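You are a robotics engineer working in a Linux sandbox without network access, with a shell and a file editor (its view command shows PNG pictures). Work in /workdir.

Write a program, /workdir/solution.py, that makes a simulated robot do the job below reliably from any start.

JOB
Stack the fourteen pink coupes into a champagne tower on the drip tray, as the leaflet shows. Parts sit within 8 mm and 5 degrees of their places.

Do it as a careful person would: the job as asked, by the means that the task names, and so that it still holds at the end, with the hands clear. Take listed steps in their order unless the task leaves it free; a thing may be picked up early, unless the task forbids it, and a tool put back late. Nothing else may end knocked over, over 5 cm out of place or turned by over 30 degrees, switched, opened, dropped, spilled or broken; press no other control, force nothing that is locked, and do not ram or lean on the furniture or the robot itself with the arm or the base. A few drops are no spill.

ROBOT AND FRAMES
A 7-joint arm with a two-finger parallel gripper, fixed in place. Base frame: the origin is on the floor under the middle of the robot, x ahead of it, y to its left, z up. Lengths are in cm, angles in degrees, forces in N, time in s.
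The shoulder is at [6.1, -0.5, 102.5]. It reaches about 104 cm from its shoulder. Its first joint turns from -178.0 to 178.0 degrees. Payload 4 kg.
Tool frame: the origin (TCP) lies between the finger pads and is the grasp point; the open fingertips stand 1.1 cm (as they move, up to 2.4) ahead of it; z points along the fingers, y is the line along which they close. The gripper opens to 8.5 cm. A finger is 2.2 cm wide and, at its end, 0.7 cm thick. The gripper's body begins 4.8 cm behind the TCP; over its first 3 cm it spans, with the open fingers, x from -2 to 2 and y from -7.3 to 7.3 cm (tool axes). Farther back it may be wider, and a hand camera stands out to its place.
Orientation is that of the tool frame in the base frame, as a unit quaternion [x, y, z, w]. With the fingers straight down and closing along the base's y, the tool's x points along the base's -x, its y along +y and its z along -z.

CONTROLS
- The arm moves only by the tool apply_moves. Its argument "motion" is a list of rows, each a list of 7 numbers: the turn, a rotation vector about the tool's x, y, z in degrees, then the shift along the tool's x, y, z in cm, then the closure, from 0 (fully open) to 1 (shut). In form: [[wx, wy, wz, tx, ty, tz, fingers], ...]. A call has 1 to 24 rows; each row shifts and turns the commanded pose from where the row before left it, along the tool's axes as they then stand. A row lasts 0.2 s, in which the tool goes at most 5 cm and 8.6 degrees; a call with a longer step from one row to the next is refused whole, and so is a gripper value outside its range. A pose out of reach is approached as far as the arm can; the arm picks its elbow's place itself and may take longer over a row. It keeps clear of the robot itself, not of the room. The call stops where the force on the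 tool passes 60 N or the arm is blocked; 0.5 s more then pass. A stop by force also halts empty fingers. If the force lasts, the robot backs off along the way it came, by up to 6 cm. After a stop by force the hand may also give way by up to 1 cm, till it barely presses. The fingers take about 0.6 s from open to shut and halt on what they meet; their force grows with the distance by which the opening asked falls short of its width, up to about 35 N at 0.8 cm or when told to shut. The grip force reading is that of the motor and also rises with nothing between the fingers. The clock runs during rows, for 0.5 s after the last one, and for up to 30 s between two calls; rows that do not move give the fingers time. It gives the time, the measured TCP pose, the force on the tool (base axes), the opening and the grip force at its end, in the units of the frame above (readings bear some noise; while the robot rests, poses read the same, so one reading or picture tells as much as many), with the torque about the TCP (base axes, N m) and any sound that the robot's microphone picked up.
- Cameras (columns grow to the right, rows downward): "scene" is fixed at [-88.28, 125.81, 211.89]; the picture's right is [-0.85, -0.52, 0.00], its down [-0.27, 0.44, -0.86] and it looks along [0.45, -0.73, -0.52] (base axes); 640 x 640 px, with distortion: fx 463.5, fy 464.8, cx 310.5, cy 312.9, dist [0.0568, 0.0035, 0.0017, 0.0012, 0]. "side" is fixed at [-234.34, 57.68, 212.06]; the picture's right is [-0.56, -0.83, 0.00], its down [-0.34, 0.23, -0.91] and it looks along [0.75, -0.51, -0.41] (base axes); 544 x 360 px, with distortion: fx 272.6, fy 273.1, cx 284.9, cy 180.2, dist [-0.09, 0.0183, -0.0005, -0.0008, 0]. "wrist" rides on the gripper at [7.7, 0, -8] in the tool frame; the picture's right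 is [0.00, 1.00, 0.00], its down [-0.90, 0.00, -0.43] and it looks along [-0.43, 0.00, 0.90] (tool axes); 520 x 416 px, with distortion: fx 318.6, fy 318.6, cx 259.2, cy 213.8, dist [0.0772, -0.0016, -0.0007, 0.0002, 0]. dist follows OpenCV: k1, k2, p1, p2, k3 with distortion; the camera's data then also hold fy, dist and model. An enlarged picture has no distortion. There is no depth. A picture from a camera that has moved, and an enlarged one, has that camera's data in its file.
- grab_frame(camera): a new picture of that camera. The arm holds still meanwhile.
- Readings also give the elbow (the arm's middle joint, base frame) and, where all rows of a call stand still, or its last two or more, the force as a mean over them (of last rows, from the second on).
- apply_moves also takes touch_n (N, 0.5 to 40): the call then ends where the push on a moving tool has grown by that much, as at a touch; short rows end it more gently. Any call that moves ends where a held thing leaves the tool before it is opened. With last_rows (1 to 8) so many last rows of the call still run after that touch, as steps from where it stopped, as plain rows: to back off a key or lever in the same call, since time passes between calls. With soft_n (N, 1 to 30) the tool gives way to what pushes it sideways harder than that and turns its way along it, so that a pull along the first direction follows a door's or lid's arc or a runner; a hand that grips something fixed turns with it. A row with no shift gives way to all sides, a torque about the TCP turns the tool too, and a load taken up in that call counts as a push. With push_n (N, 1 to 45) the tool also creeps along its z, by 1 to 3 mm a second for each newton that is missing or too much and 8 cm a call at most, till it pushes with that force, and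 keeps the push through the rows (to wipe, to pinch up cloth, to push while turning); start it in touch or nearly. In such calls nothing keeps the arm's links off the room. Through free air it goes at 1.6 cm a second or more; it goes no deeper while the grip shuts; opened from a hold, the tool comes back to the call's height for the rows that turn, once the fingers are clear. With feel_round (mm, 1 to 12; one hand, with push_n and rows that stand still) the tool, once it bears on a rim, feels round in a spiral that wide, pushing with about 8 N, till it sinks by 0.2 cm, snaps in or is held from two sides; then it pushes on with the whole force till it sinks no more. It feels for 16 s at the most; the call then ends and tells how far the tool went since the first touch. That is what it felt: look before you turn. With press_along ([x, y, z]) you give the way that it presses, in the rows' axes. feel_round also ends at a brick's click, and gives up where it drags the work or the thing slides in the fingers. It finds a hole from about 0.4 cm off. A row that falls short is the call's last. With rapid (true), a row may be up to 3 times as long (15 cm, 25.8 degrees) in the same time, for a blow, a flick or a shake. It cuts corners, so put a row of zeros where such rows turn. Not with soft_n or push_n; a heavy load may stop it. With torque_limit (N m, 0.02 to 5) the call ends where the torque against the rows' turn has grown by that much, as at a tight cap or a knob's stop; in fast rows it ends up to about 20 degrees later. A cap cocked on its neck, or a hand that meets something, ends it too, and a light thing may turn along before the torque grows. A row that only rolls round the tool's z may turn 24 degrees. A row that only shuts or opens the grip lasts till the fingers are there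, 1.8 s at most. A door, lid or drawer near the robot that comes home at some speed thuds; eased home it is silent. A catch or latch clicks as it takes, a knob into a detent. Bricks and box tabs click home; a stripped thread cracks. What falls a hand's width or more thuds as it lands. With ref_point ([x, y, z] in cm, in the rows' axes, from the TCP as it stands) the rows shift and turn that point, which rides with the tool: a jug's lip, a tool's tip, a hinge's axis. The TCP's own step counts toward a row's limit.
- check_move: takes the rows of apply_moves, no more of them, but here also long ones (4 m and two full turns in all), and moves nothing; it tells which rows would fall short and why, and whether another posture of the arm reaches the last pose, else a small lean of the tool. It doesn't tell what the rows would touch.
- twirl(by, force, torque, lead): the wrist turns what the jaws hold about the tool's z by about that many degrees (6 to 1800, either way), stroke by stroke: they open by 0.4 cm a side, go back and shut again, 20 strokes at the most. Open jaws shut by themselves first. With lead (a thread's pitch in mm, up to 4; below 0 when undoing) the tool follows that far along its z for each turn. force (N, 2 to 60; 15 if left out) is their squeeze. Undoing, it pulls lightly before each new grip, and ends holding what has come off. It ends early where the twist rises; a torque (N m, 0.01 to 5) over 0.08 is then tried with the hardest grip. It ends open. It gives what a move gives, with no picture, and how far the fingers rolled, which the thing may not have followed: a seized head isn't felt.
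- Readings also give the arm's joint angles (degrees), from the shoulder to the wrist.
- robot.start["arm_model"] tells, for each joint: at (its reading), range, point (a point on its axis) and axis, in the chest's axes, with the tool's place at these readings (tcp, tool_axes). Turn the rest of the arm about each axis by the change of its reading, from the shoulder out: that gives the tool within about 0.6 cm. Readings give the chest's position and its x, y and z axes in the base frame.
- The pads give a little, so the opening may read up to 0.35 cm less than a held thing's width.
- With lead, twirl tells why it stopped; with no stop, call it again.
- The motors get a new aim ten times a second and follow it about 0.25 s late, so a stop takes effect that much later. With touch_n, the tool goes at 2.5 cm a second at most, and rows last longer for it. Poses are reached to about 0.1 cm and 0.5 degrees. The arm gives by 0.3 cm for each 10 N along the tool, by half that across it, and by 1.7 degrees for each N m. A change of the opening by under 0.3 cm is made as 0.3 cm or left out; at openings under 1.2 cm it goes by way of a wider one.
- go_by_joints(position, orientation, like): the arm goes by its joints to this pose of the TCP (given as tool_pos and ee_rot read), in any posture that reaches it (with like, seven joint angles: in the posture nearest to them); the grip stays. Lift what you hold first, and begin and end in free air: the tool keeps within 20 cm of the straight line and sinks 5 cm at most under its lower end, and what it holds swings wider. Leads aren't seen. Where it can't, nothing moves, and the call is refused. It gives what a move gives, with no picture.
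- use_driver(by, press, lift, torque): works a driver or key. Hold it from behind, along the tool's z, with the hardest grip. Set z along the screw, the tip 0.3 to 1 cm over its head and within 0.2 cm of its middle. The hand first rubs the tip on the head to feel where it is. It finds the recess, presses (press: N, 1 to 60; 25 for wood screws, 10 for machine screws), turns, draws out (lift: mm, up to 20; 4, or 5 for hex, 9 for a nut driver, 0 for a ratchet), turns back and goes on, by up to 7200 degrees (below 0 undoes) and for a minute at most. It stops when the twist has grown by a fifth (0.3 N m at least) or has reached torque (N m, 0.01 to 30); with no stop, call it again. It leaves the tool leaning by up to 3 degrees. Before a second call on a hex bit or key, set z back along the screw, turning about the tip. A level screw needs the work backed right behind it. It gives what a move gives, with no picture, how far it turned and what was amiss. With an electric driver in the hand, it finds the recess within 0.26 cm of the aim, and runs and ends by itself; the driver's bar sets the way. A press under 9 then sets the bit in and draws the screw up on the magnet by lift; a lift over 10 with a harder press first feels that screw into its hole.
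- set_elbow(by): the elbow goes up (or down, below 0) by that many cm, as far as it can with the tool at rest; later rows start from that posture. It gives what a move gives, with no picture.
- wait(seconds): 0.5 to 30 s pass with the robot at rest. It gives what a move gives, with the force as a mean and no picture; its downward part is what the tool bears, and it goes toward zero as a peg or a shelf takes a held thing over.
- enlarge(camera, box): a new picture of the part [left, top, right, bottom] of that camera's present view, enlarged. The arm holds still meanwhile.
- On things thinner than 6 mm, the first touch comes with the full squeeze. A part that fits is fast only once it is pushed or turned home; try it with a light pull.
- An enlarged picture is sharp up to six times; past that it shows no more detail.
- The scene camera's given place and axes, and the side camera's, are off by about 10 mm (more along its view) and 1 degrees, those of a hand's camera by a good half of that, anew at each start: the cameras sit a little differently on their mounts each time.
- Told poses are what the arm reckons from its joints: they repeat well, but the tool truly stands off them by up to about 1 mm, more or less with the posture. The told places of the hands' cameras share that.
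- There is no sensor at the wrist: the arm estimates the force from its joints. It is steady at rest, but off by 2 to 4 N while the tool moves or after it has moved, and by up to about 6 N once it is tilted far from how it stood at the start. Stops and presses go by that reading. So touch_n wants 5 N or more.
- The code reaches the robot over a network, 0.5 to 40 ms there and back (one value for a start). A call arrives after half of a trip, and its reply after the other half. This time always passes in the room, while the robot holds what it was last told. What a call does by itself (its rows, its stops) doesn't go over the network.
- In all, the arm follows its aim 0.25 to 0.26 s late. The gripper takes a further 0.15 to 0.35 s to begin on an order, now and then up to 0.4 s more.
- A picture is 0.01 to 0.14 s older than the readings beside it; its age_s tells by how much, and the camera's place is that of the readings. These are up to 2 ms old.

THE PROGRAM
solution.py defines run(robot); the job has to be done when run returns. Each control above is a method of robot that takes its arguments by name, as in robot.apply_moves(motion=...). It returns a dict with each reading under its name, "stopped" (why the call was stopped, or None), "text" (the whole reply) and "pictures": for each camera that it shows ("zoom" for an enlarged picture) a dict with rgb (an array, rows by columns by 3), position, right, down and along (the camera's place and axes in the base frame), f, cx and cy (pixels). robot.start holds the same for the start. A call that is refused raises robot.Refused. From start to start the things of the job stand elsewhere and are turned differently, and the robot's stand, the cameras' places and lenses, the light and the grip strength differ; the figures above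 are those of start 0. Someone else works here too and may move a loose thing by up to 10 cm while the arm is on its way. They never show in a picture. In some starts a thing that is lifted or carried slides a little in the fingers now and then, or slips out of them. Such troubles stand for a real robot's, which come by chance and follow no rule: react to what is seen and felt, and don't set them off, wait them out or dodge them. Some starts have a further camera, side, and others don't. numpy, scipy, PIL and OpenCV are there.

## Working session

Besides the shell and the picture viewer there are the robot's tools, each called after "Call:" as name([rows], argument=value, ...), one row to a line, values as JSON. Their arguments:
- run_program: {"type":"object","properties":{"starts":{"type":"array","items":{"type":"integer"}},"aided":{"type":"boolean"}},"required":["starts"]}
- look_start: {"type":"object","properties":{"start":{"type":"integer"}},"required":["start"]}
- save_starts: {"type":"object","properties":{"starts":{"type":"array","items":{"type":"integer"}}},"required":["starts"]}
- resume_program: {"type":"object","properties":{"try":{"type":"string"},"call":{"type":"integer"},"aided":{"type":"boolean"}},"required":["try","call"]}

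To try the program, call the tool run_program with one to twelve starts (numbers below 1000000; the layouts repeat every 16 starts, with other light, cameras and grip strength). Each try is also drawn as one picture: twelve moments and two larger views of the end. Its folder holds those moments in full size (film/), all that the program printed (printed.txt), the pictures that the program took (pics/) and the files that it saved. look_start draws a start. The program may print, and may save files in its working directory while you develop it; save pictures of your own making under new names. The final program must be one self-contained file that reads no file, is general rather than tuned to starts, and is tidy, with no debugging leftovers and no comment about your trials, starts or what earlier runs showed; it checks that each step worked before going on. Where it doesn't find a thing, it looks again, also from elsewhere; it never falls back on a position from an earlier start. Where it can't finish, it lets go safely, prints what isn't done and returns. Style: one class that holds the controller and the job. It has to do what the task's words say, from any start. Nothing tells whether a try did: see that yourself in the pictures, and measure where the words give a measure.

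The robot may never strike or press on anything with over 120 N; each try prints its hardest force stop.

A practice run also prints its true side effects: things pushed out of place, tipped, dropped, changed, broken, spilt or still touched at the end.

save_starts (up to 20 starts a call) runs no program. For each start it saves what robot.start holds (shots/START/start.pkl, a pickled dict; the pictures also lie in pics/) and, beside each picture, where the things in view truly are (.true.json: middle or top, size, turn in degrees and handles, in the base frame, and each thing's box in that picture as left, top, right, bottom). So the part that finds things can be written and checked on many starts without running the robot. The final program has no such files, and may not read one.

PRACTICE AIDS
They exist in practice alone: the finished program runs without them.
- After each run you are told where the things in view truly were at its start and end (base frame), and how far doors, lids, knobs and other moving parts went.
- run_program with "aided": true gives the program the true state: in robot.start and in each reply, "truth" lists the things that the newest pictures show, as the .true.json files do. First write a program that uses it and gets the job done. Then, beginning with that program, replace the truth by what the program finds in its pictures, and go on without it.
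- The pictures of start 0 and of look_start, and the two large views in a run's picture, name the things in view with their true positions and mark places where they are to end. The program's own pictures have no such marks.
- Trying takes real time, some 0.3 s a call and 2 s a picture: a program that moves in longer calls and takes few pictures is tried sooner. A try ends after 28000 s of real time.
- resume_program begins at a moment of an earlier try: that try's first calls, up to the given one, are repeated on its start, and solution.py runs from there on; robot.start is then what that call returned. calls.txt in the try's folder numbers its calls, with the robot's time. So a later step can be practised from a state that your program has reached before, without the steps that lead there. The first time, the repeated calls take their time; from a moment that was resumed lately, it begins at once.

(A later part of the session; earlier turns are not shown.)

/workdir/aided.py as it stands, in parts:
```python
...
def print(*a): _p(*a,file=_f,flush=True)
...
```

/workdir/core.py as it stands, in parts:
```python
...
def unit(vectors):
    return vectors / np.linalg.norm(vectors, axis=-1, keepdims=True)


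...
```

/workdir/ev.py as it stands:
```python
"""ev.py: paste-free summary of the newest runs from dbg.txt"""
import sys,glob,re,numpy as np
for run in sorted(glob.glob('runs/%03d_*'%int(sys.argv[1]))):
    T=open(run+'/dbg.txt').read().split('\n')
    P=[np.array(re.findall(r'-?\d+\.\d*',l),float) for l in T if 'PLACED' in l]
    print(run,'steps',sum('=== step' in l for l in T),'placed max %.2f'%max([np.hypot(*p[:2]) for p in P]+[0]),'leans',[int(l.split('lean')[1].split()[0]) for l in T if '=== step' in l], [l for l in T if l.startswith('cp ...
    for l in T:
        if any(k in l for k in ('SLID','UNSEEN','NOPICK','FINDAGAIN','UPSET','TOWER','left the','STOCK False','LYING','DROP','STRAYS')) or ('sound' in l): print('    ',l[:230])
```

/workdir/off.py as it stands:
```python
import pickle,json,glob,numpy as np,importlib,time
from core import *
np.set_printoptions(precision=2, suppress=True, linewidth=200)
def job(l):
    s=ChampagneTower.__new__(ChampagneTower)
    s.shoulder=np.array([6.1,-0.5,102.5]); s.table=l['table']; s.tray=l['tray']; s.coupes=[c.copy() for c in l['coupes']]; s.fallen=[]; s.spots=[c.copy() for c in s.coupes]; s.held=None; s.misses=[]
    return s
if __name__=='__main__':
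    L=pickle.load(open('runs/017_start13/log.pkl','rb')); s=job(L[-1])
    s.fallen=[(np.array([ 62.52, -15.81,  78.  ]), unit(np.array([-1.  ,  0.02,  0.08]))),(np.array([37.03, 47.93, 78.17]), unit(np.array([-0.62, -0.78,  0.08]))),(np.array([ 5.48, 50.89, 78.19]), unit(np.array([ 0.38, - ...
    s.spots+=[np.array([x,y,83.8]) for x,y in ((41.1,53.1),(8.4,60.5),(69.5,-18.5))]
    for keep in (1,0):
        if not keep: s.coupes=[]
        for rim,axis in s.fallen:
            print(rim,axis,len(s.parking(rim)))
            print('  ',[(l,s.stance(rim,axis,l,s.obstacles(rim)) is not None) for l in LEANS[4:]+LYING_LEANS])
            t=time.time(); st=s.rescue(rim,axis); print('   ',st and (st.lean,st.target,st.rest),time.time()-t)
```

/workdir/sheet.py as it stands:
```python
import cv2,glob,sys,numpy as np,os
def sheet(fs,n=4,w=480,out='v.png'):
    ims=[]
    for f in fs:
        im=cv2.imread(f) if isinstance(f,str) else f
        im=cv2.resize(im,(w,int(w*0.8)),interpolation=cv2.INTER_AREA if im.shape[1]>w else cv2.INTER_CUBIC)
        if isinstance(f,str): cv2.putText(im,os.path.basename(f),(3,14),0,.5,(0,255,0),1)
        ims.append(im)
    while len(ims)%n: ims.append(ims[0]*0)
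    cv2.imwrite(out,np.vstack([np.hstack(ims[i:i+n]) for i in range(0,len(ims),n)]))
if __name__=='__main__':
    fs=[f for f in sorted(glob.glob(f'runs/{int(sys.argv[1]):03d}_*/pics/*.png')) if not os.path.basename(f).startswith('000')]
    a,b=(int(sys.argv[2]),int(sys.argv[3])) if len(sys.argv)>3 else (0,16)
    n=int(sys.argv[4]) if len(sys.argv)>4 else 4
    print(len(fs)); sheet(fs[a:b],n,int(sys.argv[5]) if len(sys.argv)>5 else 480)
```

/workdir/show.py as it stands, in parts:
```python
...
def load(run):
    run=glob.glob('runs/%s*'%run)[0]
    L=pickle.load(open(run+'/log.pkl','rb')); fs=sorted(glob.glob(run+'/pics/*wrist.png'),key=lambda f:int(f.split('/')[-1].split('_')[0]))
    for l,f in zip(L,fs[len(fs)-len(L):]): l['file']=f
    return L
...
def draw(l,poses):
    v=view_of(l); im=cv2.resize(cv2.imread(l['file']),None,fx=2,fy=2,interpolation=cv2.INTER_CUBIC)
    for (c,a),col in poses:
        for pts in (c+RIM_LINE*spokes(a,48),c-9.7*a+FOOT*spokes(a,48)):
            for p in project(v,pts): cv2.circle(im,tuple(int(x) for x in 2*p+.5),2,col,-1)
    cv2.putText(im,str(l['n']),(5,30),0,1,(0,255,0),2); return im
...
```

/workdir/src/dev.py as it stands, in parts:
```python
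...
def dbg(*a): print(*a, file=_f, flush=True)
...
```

```bash
cd /workdir && python3 ev.py 24 | grep -v TOWER | cut -c1-300
```

```text
runs/024_start0 steps 16 placed max 0.26 leans [18, 18, 10, 10, 0, 0, 0, 0, 0, 0, 0, 0, 0, 0, 0, 0] ['cpu 26.64059062']
     PLAN DROP 9 0.09779521774399358
     STRAYS []
     FINDAGAIN [ 70.63 -14.76  84.01]
     NOPICK [ 63.99 -12.09  84.01]
     FORCED DROP at [11.01, 55.42, 96.05]
     UPSET a coupe slipped out of the fingers
     STRAYS []
runs/024_start1 steps 17 placed max 39.83 leans [26, 18, 10, 10, 10, 10, 0, 85, 58, 0, 0, 0, 0, 0, 0, 0, 0] ['cpu 40.862003802']
     PLAN DROP 6 0.2696091122105079
     STRAYS [[-2.0, 68.0, 78.0]]
     LYING [-1.99 68.   77.58] [] [] [([-1.4, 67.6, 78.9], 0)]
     FORCED DROP at [59.01, 22.5, 95.93]
     UPSET a coupe slipped out of the fingers
     STRAYS [[66.0, 30.0, 78.0]]
     LYING [66.01 30.   77.58] [(array([66.8 , 30.95, 77.87]), array([0.97, 0.24, 0.09]))] [(array([62.06, 29.75, 77.45]), np.float64(85.039862391406))] [([62.2, 29.7, 77.6], 85)]
     LYING [53.2  53.39 77.92] [(array([51.79, 54.81, 78.  ]), array([-0.72,  0.69,  0.07]))] [(array([55.33, 51.44, 77.65]), np.float64(85.87738059641929))] [([55.2, 51.7, 77.5], 86)]
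runs/024_start10 steps 14 placed max 0.20 leans [26, 26, 18, 10, 10, 10, 0, 0, 0, 0, 0, 0, 0, 0] ['cpu 26.55491329']
     PLAN DROP 11 0.9990875095531462
     STRAYS []
     FORCED DROP at [38.39, 24.18, 105.88]
     UPSET a coupe slipped out of the fingers
     STRAYS []
runs/024_start11 steps 17 placed max 26.68 leans [26, 26, 10, 0, 0, -85, 42, 0, 0, 0, 0, 0, 0, 0, 0, 0, 0] ['cpu 42.196200602']
     PLAN DROP 4 0.7864137778425546
     STRAYS []
     FORCED DROP at [47.68, 21.82, 95.83]
     UPSET a coupe slipped out of the fingers
     STRAYS [[41.0, 18.0, 78.0]]
     LYING [41.   18.   77.52] [(array([39.72, 17.39, 78.78]), array([-0.96, -0.28,  0.08]))] [(array([44.42, 18.74, 78.39]), np.float64(85.46576797211264))] [([45.7, 22.7, 74.8], 0), ([44.2, 18.5, 78.1], 85)]
        HELD UNSEEN [0. 0. 0.] tilt [-54.91 -15.7 ] rim [39.75 17.07 98.12] share 0.12/0.70 foot 0.10
     LYING [72.29 16.96 77.86] [(array([71.73, 18.84, 78.13]), array([-0.2 ,  0.98,  0.09]))] [(array([72.73, 14.07, 77.71]), np.float64(85.09865372839265))] [([72.7, 14.3, 77.5], 85)]
runs/024_start2 steps 16 placed max 24.07 leans [18, 10, 0, 0, 0, 0, 0, 0, 0, 0, 42, 0, 0, 0, 0, 0] ['cpu 35.68968538']
     PLAN DROP 9 0.571995100172825
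     STRAYS []
     FORCED DROP at [45.54, -18.66, 96.08]
     UPSET a coupe slipped out of the fingers
     STRAYS [[63.0, -39.0, 78.0]]
     LYING [ 62.99 -38.99  77.72] [(array([ 62.72, -37.05,  78.3 ]), array([0.2 , 0.98, 0.08]))] [(array([ 61.75, -41.84,  77.89]), np.float64(85.19215359411608))] [([61.9, -41.5, 77.6], 85)]
        HELD SLID [-0.    0.13  0.42] tilt [12.93 55.65] rim [ 63.16 -37.28  98.05] share 0.40/0.61 foot 1.00
        HELD SLID [0.35 0.1  0.36] tilt [-0.09  0.47] rim [ 37.91 -48.28  98.66] share 0.54/0.61 foot 0.88
runs/024_start3 steps 18 placed max 19.52 leans [26, 26, 18, 10, 100, 50, 10, 0, 10, 0, 0, 0, 0, 0, 0, 0, 0, 0] ['cpu 38.64326448']
     PLAN DROP 1 0.2563561795681144
     STRAYS []
     FORCED DROP at [38.46, 57.04, 96.36]
     UPSET a coupe slipped out of the fingers
     STRAYS [[49.0, 61.0, 78.0]]
     LYING [49.   61.   77.62] [(array([51.11, 61.54, 78.13]), array([0.95, 0.29, 0.16]))] [(array([46.48, 60.14, 77.37]), np.float64(81.04391868797205))] [([46.4, 60.1, 77.6], 85)]
     LYING [50.36 52.58 77.97] [(array([48.78, 53.33, 78.19]), array([-0.72,  0.69,  0.09]))] [(array([52.29, 49.94, 77.77]), np.float64(85.08348119168207))] [([52.1, 50.3, 77.6], 85)]
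        HELD SLID [0.35 0.08 0.29] tilt [0.39 0.21] rim [52.7  50.85 98.53] share 0.65/0.65 foot 0.88
     FINDAGAIN [54.04  0.77 83.92]
     NOPICK [54.53 -5.16 83.92]
runs/024_start4 steps 18 placed max 27.01 leans [18, 10, 10, 10, 0, 0, 0, 0, 0, 0, 0, 42, 0, 0, -85, -100, 58, 0] ['cpu 44.306570954']
     PLAN DROP 5 0.5006513573180954
     STRAYS []
     FORCED DROP at [55.27, 14.48, 96.01]
     UPSET a coupe slipped out of the fingers
     STRAYS [[50.0, 3.0, 78.0]]
     LYING [50.    2.97 77.65] [(array([49.09,  2.44, 78.07]), array([-1.  , -0.06, -0.04]))] [(array([53.97,  2.75, 78.26]), np.float64(92.2242006845755))] [([44.8, 6.7, 78.9], 0), ([54.6, -1.3, 78.9], 0), ([53.3, 2.7, 77.6], 85)]
     UPSET a fallen coupe has rolled on
     STRAYS [[50.0, 2.0, 78.0]]
     LYING [50.    1.97 77.65] [(array([48.66,  1.7 , 78.12]), array([-0.99, -0.15,  0.06]))] [(array([53.5 ,  2.44, 77.81]), np.float64(86.36964958296734))] [([53.3, 2.2, 77.5], 86)]
        HELD UNSEEN [0. 0. 0.] tilt [-56.52  -8.58] rim [ 48.67   1.66 108.09] share 0.27/0.73 foot 0.00
     LYING [63.3   7.82 78.  ] [(array([64.2 ,  9.61, 78.23]), array([0.42, 0.9 , 0.09]))] [(array([62.12,  5.2 , 77.78]), np.float64(84.81715354503118))] [([62.2, 5.4, 77.6], 85)]
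        HELD SLID [0.03 0.03 0.36] tilt [23.87 51.38] rim [ 64.31   9.65 107.72] share 0.75/0.77 foot 1.00
runs/024_start5 steps 15 placed max 0.20 leans [26, 18, 18, 10, 10, 0, 0, 0, 0, 0, 0, 0, 0, 0, 0] ['cpu 95.185311073']
     PLAN DROP 7 0.8565694189020664
     STRAYS []
     FINDAGAIN [28.32 61.54 83.85]
     NOPICK [24.1  56.25 83.85]
     FORCED DROP at [39.31, 27.6, 95.93]
     UPSET a coupe slipped out of the fingers
     STRAYS []
     STOCK False 9 13 [[60.9, 0.7, 83.8], [53.0, 8.0, 83.8], [24.1, 56.2, 83.8], [35.0, 51.5, 83.8], [14.5, 48.5, 83.8], [21.1, 40.1, 83.8], [45.7, 43.3, 84.3], [39.9, 37.4, 84.3], [33.9, 31.5, 84.3], [51.8, 37.5, 84.3], [57.7, 31.6, 8
     STRAYS []
     STOCK False 16 13 [[60.9, 0.7, 83.8], [53.0, 8.0, 83.8], [24.1, 56.2, 83.8], [35.0, 51.5, 83.8], [14.5, 48.5, 83.8], [21.1, 40.1, 83.8], [57.7, 31.6, 84.3], [33.9, 31.5, 84.3], [45.7, 43.3, 84.3], [51.8, 37.5, 84.3], [39.9, 37.4, 
     STRAYS []
     STOCK False 24 13 [[60.9, 0.7, 83.8], [53.0, 8.0, 83.8], [24.1, 56.2, 83.8], [35.0, 51.5, 83.8], [14.5, 48.5, 83.8], [21.1, 40.1, 83.8], [45.7, 43.3, 84.3], [33.9, 31.5, 84.3], [39.9, 37.4, 84.3], [51.8, 37.5, 84.3], [57.7, 31.6, 
     UPSET no coupe can be brought to the next place
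     STRAYS []
     STOCK False 9 13 [[45.7, 37.4, 94.1], [39.9, 31.6, 94.1], [51.8, 31.6, 94.1], [45.8, 25.6, 94.1], [33.9, 31.5, 84.3], [45.7, 43.3, 84.3], [45.9, 19.7, 84.3], [57.7, 31.6, 84.3], [51.6, 25.5, 84.3], [39.9, 25.6, 84.3], [39.9, 37.4,
     STRAYS []
     STOCK False 16 13 [[51.8, 31.6, 94.1], [45.7, 37.4, 94.1], [39.8, 31.6, 94.1], [45.8, 25.6, 94.1], [33.9, 31.5, 84.3], [45.7, 43.3, 84.3], [45.9, 19.7, 84.3], [57.7, 31.6, 84.3], [51.6, 25.5, 84.3], [39.9, 25.6, 84.3], [39.9, 37.4
     STRAYS []
     STOCK False 24 13 [[45.7, 37.4, 94.1], [39.8, 31.6, 94.1], [51.8, 31.6, 94.1], [45.8, 25.6, 94.1], [33.9, 31.5, 84.3], [45.7, 43.3, 84.3], [45.9, 19.7, 84.3], [57.7, 31.6, 84.3], [51.6, 25.5, 84.3], [39.9, 25.6, 84.3], [39.9, 37.4
     UPSET no coupe can be brought to the next place
     STRAYS []
     STOCK False 9 13 [[45.7, 37.4, 94.1], [39.8, 31.6, 94.1], [45.8, 25.6, 94.1], [51.8, 31.6, 94.1], [33.9, 31.5, 84.3], [45.7, 43.3, 84.3], [57.7, 31.6, 84.3], [45.9, 19.7, 84.3], [51.6, 25.5, 84.3], [39.9, 25.6, 84.3], [39.9, 37.4,
     STRAYS []
     STOCK False 16 13 [[51.8, 31.6, 94.1], [39.8, 31.6, 94.1], [45.7, 37.4, 94.1], [45.8, 25.6, 94.1], [33.9, 31.5, 84.3], [45.9, 19.7, 84.3], [45.7, 43.3, 84.3], [57.7, 31.6, 84.3], [51.6, 25.5, 84.3], [39.9, 25.6, 84.3], [51.8, 37.5
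     STRAYS []
     STOCK False 24 13 [[51.8, 31.6, 94.1], [45.7, 37.4, 94.1], [39.8, 31.6, 94.1], [45.8, 25.6, 94.1], [33.9, 31.5, 84.3], [45.7, 43.3, 84.3], [45.9, 19.7, 84.3], [57.7, 31.6, 84.3], [51.6, 25.5, 84.3], [39.9, 25.6, 84.3], [51.8, 37.5
     UPSET no coupe can be brought to the next place
     STRAYS []
     STOCK False 9 13 [[45.7, 37.4, 94.1], [39.9, 31.6, 94.1], [51.8, 31.6, 94.1], [45.8, 25.6, 94.1], [33.9, 31.5, 84.3], [45.7, 43.3, 84.3], [45.9, 19.7, 84.3], [57.7, 31.6, 84.3], [51.6, 25.5, 84.3], [39.9, 25.6, 84.3], [39.9, 37.4,
     STRAYS []
     STOCK False 16 13 [[51.8, 31.6, 94.1], [45.7, 37.4, 94.1], [39.9, 31.6, 94.1], [45.9, 25.6, 94.1], [33.9, 31.5, 84.3], [45.7, 43.3, 84.3], [57.7, 31.6, 84.3], [45.9, 19.7, 84.3], [51.6, 25.5, 84.3], [40.0, 25.6, 84.3], [39.9, 37.4
     STRAYS []
     STOCK False 24 13 [[45.7, 37.4, 94.1], [39.8, 31.6, 94.1], [51.8, 31.6, 94.1], [45.8, 25.6, 94.1], [33.9, 31.5, 84.3], [45.7, 43.3, 84.3], [45.9, 19.7, 84.3], [57.7, 31.6, 84.3], [51.6, 25.5, 84.3], [39.9, 25.6, 84.3], [39.9, 37.4
     UPSET no coupe can be brought to the next place
     STRAYS []
     STOCK False 9 13 [[51.8, 31.6, 94.1], [39.8, 31.6, 94.1], [45.7, 37.4, 94.1], [45.8, 25.6, 94.1], [33.9, 31.5, 84.3], [45.7, 43.3, 84.3], [45.9, 19.7, 84.3], [57.7, 31.6, 84.3], [51.6, 25.5, 84.3], [39.9, 25.6, 84.3], [39.9, 37.4,
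     STRAYS []
     STOCK False 16 13 [[51.8, 31.6, 94.1], [39.8, 31.6, 94.1], [45.7, 37.4, 94.1], [45.8, 25.6, 94.1], [45.7, 43.3, 84.3], [33.9, 31.5, 84.3], [45.9, 19.7, 84.3], [57.7, 31.6, 84.3], [51.6, 25.5, 84.3], [40.0, 25.6, 84.3], [39.9, 37.4
     STRAYS []
     STOCK False 24 13 [[51.8, 31.6, 94.1], [45.7, 37.5, 94.1], [39.8, 31.6, 94.1], [45.8, 25.6, 94.1], [33.9, 31.5, 84.3], [45.7, 43.3, 84.3], [57.7, 31.6, 84.3], [45.9, 19.7, 84.3], [51.6, 25.5, 84.3], [39.9, 25.6, 84.3], [39.9, 37.4
     UPSET no coupe can be brought to the next place
     STRAYS []
     STOCK False 9 13 [[45.7, 37.4, 94.1], [51.8, 31.6, 94.1], [45.8, 25.6, 94.1], [39.8, 31.6, 94.1], [33.9, 31.5, 84.3], [45.7, 43.3, 84.3], [45.9, 19.7, 84.3], [57.7, 31.6, 84.3], [51.6, 25.5, 84.3], [39.9, 25.6, 84.3], [39.8, 37.4,
     STRAYS []
     STOCK False 16 13 [[45.7, 37.4, 94.1], [39.8, 31.6, 94.1], [45.8, 25.6, 94.1], [51.8, 31.6, 94.1], [33.9, 31.5, 84.3], [45.7, 43.3, 84.3], [57.7, 31.6, 84.3], [45.9, 19.7, 84.3], [51.6, 25.5, 84.3], [39.9, 25.6, 84.3], [39.9, 37.4
     STRAYS []
     STOCK False 24 13 [[45.7, 37.4, 94.1], [51.8, 31.6, 94.1], [39.9, 31.6, 94.1], [45.8, 25.6, 94.1], [33.9, 31.5, 84.3], [45.7, 43.3, 84.3], [45.9, 19.7, 84.3], [57.7, 31.6, 84.3], [51.6, 25.5, 84.3], [39.9, 25.6, 84.3], [39.9, 37.4
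     UPSET no coupe can be brought to the next place
     STRAYS []
     STOCK False 9 13 [[51.8, 31.6, 94.1], [45.7, 37.4, 94.1], [39.8, 31.6, 94.1], [45.8, 25.6, 94.1], [45.7, 43.3, 84.3], [33.9, 31.5, 84.3], [45.9, 19.7, 84.3], [57.7, 31.6, 84.3], [51.6, 25.5, 84.3], [39.9, 25.6, 84.3], [39.9, 37.4,
     STRAYS []
     STOCK False 16 13 [[45.7, 37.4, 94.1], [51.8, 31.6, 94.1], [39.8, 31.6, 94.1], [45.8, 25.6, 94.1], [33.9, 31.5, 84.3], [45.7, 43.3, 84.3], [45.9, 19.7, 84.3], [57.7, 31.6, 84.3], [51.6, 25.5, 84.3], [39.9, 25.6, 84.3], [39.9, 37.4
     STRAYS []
     STOCK False 24 13 [[51.8, 31.6, 94.1], [45.7, 37.4, 94.1], [39.8, 31.6, 94.1], [45.8, 25.6, 94.1], [45.7, 43.3, 84.3], [33.9, 31.5, 84.3], [45.9, 19.7, 84.3], [57.7, 31.6, 84.3], [51.6, 25.5, 84.3], [39.9, 25.6, 84.3], [39.9, 37.4
     UPSET no coupe can be brought to the next place
     STRAYS []
     STOCK False 9 13 [[45.7, 37.4, 94.1], [51.8, 31.6, 94.1], [45.8, 25.6, 94.1], [39.8, 31.6, 94.1], [33.9, 31.5, 84.3], [45.7, 43.3, 84.3], [45.9, 19.7, 84.3], [57.7, 31.6, 84.3], [51.6, 25.5, 84.3], [39.9, 25.6, 84.3], [39.9, 37.4,
     STRAYS []
     STOCK False 16 13 [[51.8, 31.6, 94.1], [39.9, 31.6, 94.1], [45.7, 37.4, 94.1], [45.9, 25.6, 94.1], [33.9, 31.5, 84.3], [45.7, 43.3, 84.3], [45.9, 19.7, 84.3], [57.7, 31.6, 84.3], [51.6, 25.5, 84.3], [39.9, 25.6, 84.3], [39.9, 37.4
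     STRAYS []
     STOCK False 24 13 [[39.8, 31.6, 94.1], [45.7, 37.4, 94.1], [51.8, 31.6, 94.1], [45.8, 25.6, 94.1], [33.9, 31.5, 84.3], [45.7, 43.3, 84.3], [45.9, 19.7, 84.3], [57.7, 31.6, 84.3], [51.6, 25.5, 84.3], [39.9, 25.6, 84.3], [39.9, 37.4
     UPSET no coupe can be brought to the next place
runs/024_start6 steps 20 placed max 0.14 leans [34, 18, 10, 10, 0, 0, 0, 0, 0, 0, 0, 0, 0, 58, 66, 58, 66, 58, 66, 66] ['cpu 108.16573183']
     PLAN DROP 10 0.5253238602618048
     STRAYS []
     FORCED DROP at [30.62, 45.23, 105.79]
     UPSET a coupe slipped out of the fingers
     STRAYS [[33.0, 79.0, 78.0]]
     LYING [33.01 78.99 77.57] [(array([30.92, 79.19, 78.01]), array([-0.9 ,  0.42,  0.08]))] [(array([35.34, 77.12, 77.6 ]), np.float64(85.13676319038761))] [([35.1, 77.3, 77.6], 85)]
           #311 apply t 548.5 [13.83, 42.07, 94.46] q [ 72  23 -10  98   5  59  -4] F [-0.4, 0.3, -1.6] w 6.51 0.0 stopped in row 13: the held thing left the tool; the command 
     UPSET a coupe slipped out of the fingers
     STRAYS [[33.0, 79.0, 78.0], [23.0, 42.0, 78.0]]
     LYING [33.01 78.99 77.57] [(array([30.89, 79.14, 78.21]), array([-0.9 ,  0.42,  0.09]))] [(array([35.32, 77.09, 77.79]), np.float64(85.09623446166633))] [([35.1, 77.3, 77.6], 85)]
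     LYING [23.01 41.99 77.57] [(array([27.68, 46.61, 78.44]), array([-0.67,  0.73, -0.14]))] [(array([30.97, 43.04, 79.1 ]), np.float64(97.78281036336273))] [([20.8, 43.3, 77.9], 80), ([25.5, 37.0, 79.4], 0)]
     UPSET a fallen coupe has rolled on
     STRAYS [[33.0, 79.0, 78.0], [23.0, 42.0, 78.0]]
     LYING [33.01 78.99 77.57] [(array([30.86, 79.03, 78.16]), array([-0.9 ,  0.42,  0.08]))] [(array([35.3 , 76.99, 77.76]), np.float64(85.28502031473897))] [([35.1, 77.3, 77.6], 85)]
     LYING [23.01 41.99 77.57] [(array([27.65, 46.53, 78.33]), array([-0.66,  0.74, -0.14]))] [(array([30.89, 42.91, 79.01]), np.float64(97.93414045674372))] [([20.8, 43.3, 77.9], 80), ([25.5, 37.0, 79.4], 0)]
     UPSET a fallen coupe has rolled on
     STRAYS [[33.0, 79.0, 78.0], [23.0, 42.0, 78.0]]
     LYING [33.01 78.99 77.57] [(array([30.9 , 79.26, 78.09]), array([-0.9 ,  0.42,  0.09]))] [(array([35.31, 77.19, 77.63]), np.float64(84.56353430309153))] [([35.1, 77.3, 77.6], 85)]
     LYING [23.01 41.99 77.57] [(array([27.67, 46.58, 78.55]), array([-0.67,  0.73, -0.13]))] [(array([30.93, 42.98, 79.2 ]), np.float64(97.61157427395564))] [([20.8, 43.3, 77.9], 80), ([25.5, 37.0, 79.4], 0)]
     UPSET a fallen coupe has rolled on
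     STRAYS [[33.0, 79.0, 78.0], [23.0, 42.0, 78.0]]
     LYING [33.01 78.99 77.57] [(array([30.86, 79.2 , 78.09]), array([-0.9 ,  0.42,  0.08]))] [(array([35.28, 77.12, 77.68]), np.float64(85.17165442441816))] [([35.1, 77.3, 77.6], 85)]
     LYING [23.01 41.99 77.57] [(array([27.55, 46.52, 78.63]), array([-0.66,  0.74, -0.14]))] [(array([30.79, 42.89, 79.3 ]), np.float64(97.8533633778413))] [([20.8, 43.3, 77.9], 80), ([25.5, 37.0, 79.4], 0)]
     UPSET a fallen coupe has rolled on
     STRAYS [[33.0, 79.0, 78.0], [23.0, 42.0, 78.0]]
     LYING [33.01 78.99 77.57] [(array([30.87, 79.21, 78.13]), array([-0.9 ,  0.43,  0.09]))] [(array([35.27, 77.1 , 77.69]), np.float64(84.83832445160276))] [([35.1, 77.3, 77.6], 85)]
     LYING [23.01 41.99 77.57] [] [] [([20.8, 43.3, 77.9], 80), ([25.5, 37.0, 79.4], 0)]
     STOCK False 9 12 [[43.1, 11.0, 83.9], [37.4, 41.8, 94.2], [42.9, 35.6, 94.2], [25.6, 37.0, 84.4], [36.5, 24.0, 84.4], [30.9, 30.3, 84.4], [31.4, 42.1, 84.4], [37.7, 47.7, 84.4], [42.7, 29.6, 84.4], [49.0, 35.3, 84.4], [37.0, 35.9,
     STRAYS [[33.0, 79.0, 78.0], [23.0, 42.0, 78.0]]
     LYING [33.01 78.99 77.57] [(array([30.91, 79.23, 78.18]), array([-0.9 ,  0.42,  0.09]))] [(array([35.34, 77.18, 77.75]), np.float64(84.94354080005157))] [([35.1, 77.3, 77.6], 85)]
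     LYING [23.01 41.99 77.57] [(array([27.72, 46.64, 78.57]), array([-0.67,  0.73, -0.13]))] [(array([31.01, 43.07, 79.23]), np.float64(97.73652826298947))] [([20.8, 43.3, 77.9], 80), ([25.5, 37.0, 79.4], 0)]
     UPSET a fallen coupe has rolled on
     STRAYS [[33.0, 79.0, 78.0], [23.0, 42.0, 78.0]]
     LYING [33.01 78.99 77.57] [(array([30.91, 79.21, 78.14]), array([-0.9 ,  0.43,  0.09]))] [(array([35.31, 77.12, 77.68]), np.float64(84.7001201803771))] [([35.1, 77.3, 77.6], 85)]
     LYING [23.01 41.99 77.57] [(array([27.83, 46.74, 78.62]), array([-0.67,  0.73, -0.13]))] [(array([31.11, 43.16, 79.28]), np.float64(97.71351498684554))] [([20.8, 43.3, 77.9], 80), ([25.5, 37.0, 79.4], 0)]
     UPSET a fallen coupe has rolled on
     STRAYS [[33.0, 79.0, 78.0], [23.0, 42.0, 78.0]]
     LYING [33.01 78.99 77.57] [(array([30.9 , 79.17, 78.11]), array([-0.91,  0.42,  0.09]))] [(array([35.34, 77.13, 77.66]), np.float64(84.81899361122755))] [([35.1, 77.3, 77.6], 85)]
     LYING [23.01 41.99 77.57] [(array([27.53, 46.43, 78.35]), array([-0.66,  0.74, -0.15]))] [(array([30.75, 42.8 , 79.08]), np.float64(98.6080670222632))] [([20.8, 43.3, 77.9], 80), ([25.5, 37.0, 79.4], 0)]
     UPSET a fallen coupe has rolled on
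runs/024_start7 steps 16 placed max 0.30 leans [18, 18, 0, 0, 0, 0, 0, 0, 0, 0, 0, 0, 0, 0, 0, 0] ['cpu 30.530498694']
     PLAN DROP 8 0.7340001594295478
     STRAYS []
        HELD SLID [-0.45 -0.05  1.37] tilt [1.82 1.59] rim [ 43.13 -64.03  96.69] share 0.66/0.78 foot 0.90
     FORCED DROP at [39.41, -19.45, 95.96]
     UPSET a coupe slipped out of the fingers
     STRAYS []
           #340 apply t 579.3 [31.04, 11.38, 88.2] q [ 12  11 -13 130   4  38  -4] F [0.6, -0.8, -0.3] w 6.53 0.1 stopped in row 7: the held thing left the tool; the commande 
     UPSET a coupe slipped out of the fingers
     STRAYS []
runs/024_start8 steps 6 placed max 38.91 leans [18, 10, 10, 10, 10, 10] ['cpu 71.893485869']
     PLAN DROP 0 0.8420252720194445
     STRAYS []
     FORCED DROP at [54.53, 19.6, 95.71]
     UPSET a coupe slipped out of the fingers
     STRAYS [[49.0, 28.0, 78.0], [92.0, -29.0, 78.0]]
     LYING [48.99 28.   77.54] [(array([47.94, 29.5 , 78.22]), array([-0.48,  0.88,  0.03]))] [(array([50.28, 25.2 , 78.08]), np.float64(88.33569776767837))] [([50.2, 25.4, 77.8], 88)]
     UPSET no coupe can be brought to the next place
     STRAYS [[49.0, 28.0, 78.0], [92.0, -29.0, 78.0]]
     LYING [48.99 28.   77.54] [(array([48.04, 29.58, 78.25]), array([-0.48,  0.87,  0.03]))] [(array([50.4 , 25.29, 78.09]), np.float64(88.20923057454009))] [([50.2, 25.4, 77.8], 88)]
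     UPSET no coupe can be brought to the next place
     STRAYS [[48.0, 28.0, 78.0], [92.0, -29.0, 78.0]]
     LYING [47.99 28.   77.54] [(array([41.36, 26.55, 79.77]), array([ 0.03,  0.96, -0.29]))] [(array([41.19, 21.87, 81.21]), np.float64(107.05544099337844))] [([50.2, 25.4, 77.8], 88)]
     UPSET a coupe would not stand in its place
     STRAYS [[48.0, 28.0, 78.0], [92.0, -29.0, 78.0]]
     LYING [47.99 28.   77.54] [(array([41.52, 26.56, 79.88]), array([ 0.02,  0.96, -0.29]))] [(array([41.4 , 21.87, 81.31]), np.float64(106.99122489844432))] [([50.0, 25.3, 77.7], 89)]
     UPSET a coupe would not stand in its place
     STRAYS [[48.0, 28.0, 78.0], [92.0, -29.0, 78.0]]
     LYING [47.99 28.   77.54] [(array([41.4 , 26.59, 79.75]), array([ 0.03,  0.96, -0.28]))] [(array([41.28, 21.88, 81.1 ]), np.float64(106.00410824010379))] [([50.0, 25.3, 77.7], 89)]
     UPSET a coupe would not stand in its place
     STRAYS [[48.0, 28.0, 78.0], [92.0, -29.0, 78.0]]
     LYING [47.99 28.   77.54] [(array([41.37, 26.65, 79.94]), array([ 0.04,  0.95, -0.29]))] [(array([41.16, 21.97, 81.38]), np.float64(107.14825448656306))] [([50.0, 25.4, 77.7], 89)]
     UPSET a coupe would not stand in its place
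     STRAYS [[48.0, 28.0, 78.0], [92.0, -29.0, 78.0]]
     LYING [47.99 28.   77.54] [(array([41.55, 26.58, 79.92]), array([ 0.03,  0.95, -0.3 ]))] [(array([41.41, 21.9 , 81.37]), np.float64(107.26043628245989))] [([50.0, 25.4, 77.7], 89)]
     UPSET a coupe would not stand in its place
runs/024_start9 steps 16 placed max 27.59 leans [26, 18, 10, 0, 0, 0, 0, 0, 0, 66, 0, 0, 0, 0, 0, 0] ['cpu 29.945758202']
     PLAN DROP 8 0.21271187161741445
     STRAYS []
     FORCED DROP at [55.33, 3.64, 95.84]
     UPSET a coupe slipped out of the fingers
     STRAYS [[65.0, -6.0, 78.0]]
     LYING [65.01 -5.98 77.53] [(array([66.73, -6.41, 78.32]), array([ 0.87, -0.49,  0.09]))] [(array([62.47, -4.03, 77.87]), np.float64(84.81557341975466))] [([62.8, -4.2, 77.6], 85)]
        HELD SLID [0.32 0.1  0.18] tilt [ 0.65 -0.72] rim [65.22  6.15 98.39] share 0.65/0.65 foot 0.63
```

```bash
cd /workdir && cat show.py; cat data.py | head -30; python3 - <<'E'
import pickle
for r in ('024_start6','024_start8','024_start4'):
    L=pickle.load(open(f'runs/{r}/log.pkl','rb'))
    print(r,[ (i,l['n']) for i,l in enumerate(L) if 'look_at' in l['tag']][:60])
    print(L[20]['tag'], len(L))
E
ls runs/024_start8/pics | head -5; ls runs/024_start8/pics | wc -l
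```

```text
import sys
from off import *
from sheet import sheet
def load(run):
    run=glob.glob('runs/%s*'%run)[0]
    L=pickle.load(open(run+'/log.pkl','rb')); fs=sorted(glob.glob(run+'/pics/*wrist.png'),key=lambda f:int(f.split('/')[-1].split('_')[0]))
    for l,f in zip(L,fs[len(fs)-len(L):]): l['file']=f
    return L
def view_of(l):
    d=dict(l['cam']); d['rgb']=cv2.imread(l['file'])[:,:,::-1].copy(); return make_view(d,l['mount'])
def draw(l,poses):
    v=view_of(l); im=cv2.resize(cv2.imread(l['file']),None,fx=2,fy=2,interpolation=cv2.INTER_CUBIC)
    for (c,a),col in poses:
        for pts in (c+RIM_LINE*spokes(a,48),c-9.7*a+FOOT*spokes(a,48)):
            for p in project(v,pts): cv2.circle(im,tuple(int(x) for x in 2*p+.5),2,col,-1)
    cv2.putText(im,str(l['n']),(5,30),0,1,(0,255,0),2); return im
W=lambda l,h:(l['p']+l['R']@h[0],l['R']@h[1])
if __name__=='__main__':
    ims=[]
    for spec in sys.argv[1:]:
        run,ns=spec.split(':'); L=load(run)
        for n in ns.split(','):
            i=[k for k,l in enumerate(L) if l['n']==int(n)][0]; l=L[i]
            ims.append(draw(l,[(W(l,h),c) for h,c in ((l['held'],(0,255,0)),(L[i+1]['held'],(255,0,0))) if h is not None]))
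    sheet(ims,3,640)
import glob,pickle,cv2,numpy as np
def load(run):
    L=pickle.load(open(run+'/log.pkl','rb')); fs=sorted(glob.glob(run+'/pics/*wrist.png'),key=lambda f:int(f.split('/')[-1].split('_')[0]))[1:]
    for l,f in zip(L,fs): l['file']=f
    return L
def pic(l):
    d=dict(l['cam']); d['rgb']=cv2.imread(l['file'])[:,:,::-1].copy(); return d
RUNS=sorted(glob.glob('runs/00[67]_*'))
024_start6 [(9, 23), (10, 25), (11, 27), (12, 29), (87, 271), (88, 273), (89, 275), (90, 278), (91, 280), (92, 282), (110, 338), (111, 340), (112, 342), (113, 345), (114, 347), (115, 349), (116, 352), (117, 354), (118, 356), (129, 386), (130, 388), (131, 390), (132, 393), (133, 395), (134, 397), (135, 400), (136, 402), (137, 404), (148, 434), (149, 436), (150, 438), (151, 441), (152, 443), (153, 445), (154, 448), (155, 450), (156, 452), (167, 482), (168, 484), (169, 486), (170, 489), (171, 491), (172, 493), (173, 496), (174, 498), (175, 500), (186, 530), (187, 532), (188, 534), (189, 537), (190, 539), (191, 541), (192, 544), (193, 546), (194, 548), (202, 568), (203, 570), (204, 572), (205, 575), (206, 580)]
['pick', 'pick'] 250
024_start8 [(9, 25), (10, 27), (11, 29), (12, 31), (25, 66), (26, 68), (27, 70), (28, 73), (29, 75), (30, 77), (40, 103), (41, 105), (42, 107), (43, 110), (44, 112), (45, 114), (55, 140), (56, 142), (57, 144), (58, 147), (59, 149), (60, 151), (89, 232), (90, 234), (91, 236), (92, 239), (93, 241), (94, 243), (121, 318), (122, 320), (123, 322), (124, 325), (125, 330), (126, 332), (153, 407), (154, 409), (155, 411), (156, 414), (157, 419), (158, 421), (185, 496), (186, 498), (187, 500), (188, 503), (189, 505), (190, 507)]
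['sweep', 'look_from'] 205
024_start4 [(9, 23), (10, 25), (11, 27), (12, 29), (55, 165), (56, 167), (57, 169), (58, 172), (59, 177), (60, 179), (119, 368), (120, 370), (121, 372), (122, 375), (123, 380), (124, 382), (128, 400), (129, 402), (130, 404), (143, 447), (144, 449), (145, 451)]
['pick', 'pick'] 146
000_scene.json
000_scene.png
000_side.json
000_side.png
000_wrist.json
416
```

```bash
cd /workdir && cat > ff.py <<'E'
import re,sys
from show import *
def cases(pattern):
    out=[]
    for run in sorted(glob.glob('runs/'+pattern)):
        try: T=open(run+'/dbg.txt').read().split('\n'); L=load(run.split('/')[1]+'/../'+run.split('/')[1]) if 0 else None
        except Exception as e: continue
        if not any(l.startswith('LYING') for l in T): continue
        L=pickle.load(open(run+'/log.pkl','rb')); fs=sorted(glob.glob(run+'/pics/*wrist.png'),key=lambda f:int(f.split('/')[-1].split('_')[0]))
        for l,f in zip(L,fs[len(fs)-len(L):]): l['file']=f
        n=0
        for line in T:
            m=re.match(r'\s+#(\d+)',line)
            if m: n=int(m.group(1))
            if line.startswith('LYING'):
                near=np.array(re.findall(r'-?\d+\.\d*',line.split(']')[0]),float)
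                idx=[i for i,l in enumerate(L) if l['n']==n+1]
                if idx: out.append(dict(run=run,n=n+1,near=near,logs=L[idx[0]-2:idx[0]+1],line=line))
    return out
if __name__=='__main__':
    C=cases('024_start[468]'); ims=[]
    for c in C:
        if (c['run'][-1],c['n']) in (('6',356),('8',151),('4',179)):
            nums=np.array(re.findall(r'-?\d+\.\d*',c['line']),float)
            for l in c['logs']: ims.append(draw(l,[((nums[3:6],unit(nums[6:9])),(0,255,0))]))
    sheet(ims,3,520)
E
python3 ff.py
```

```text
(no output)
```

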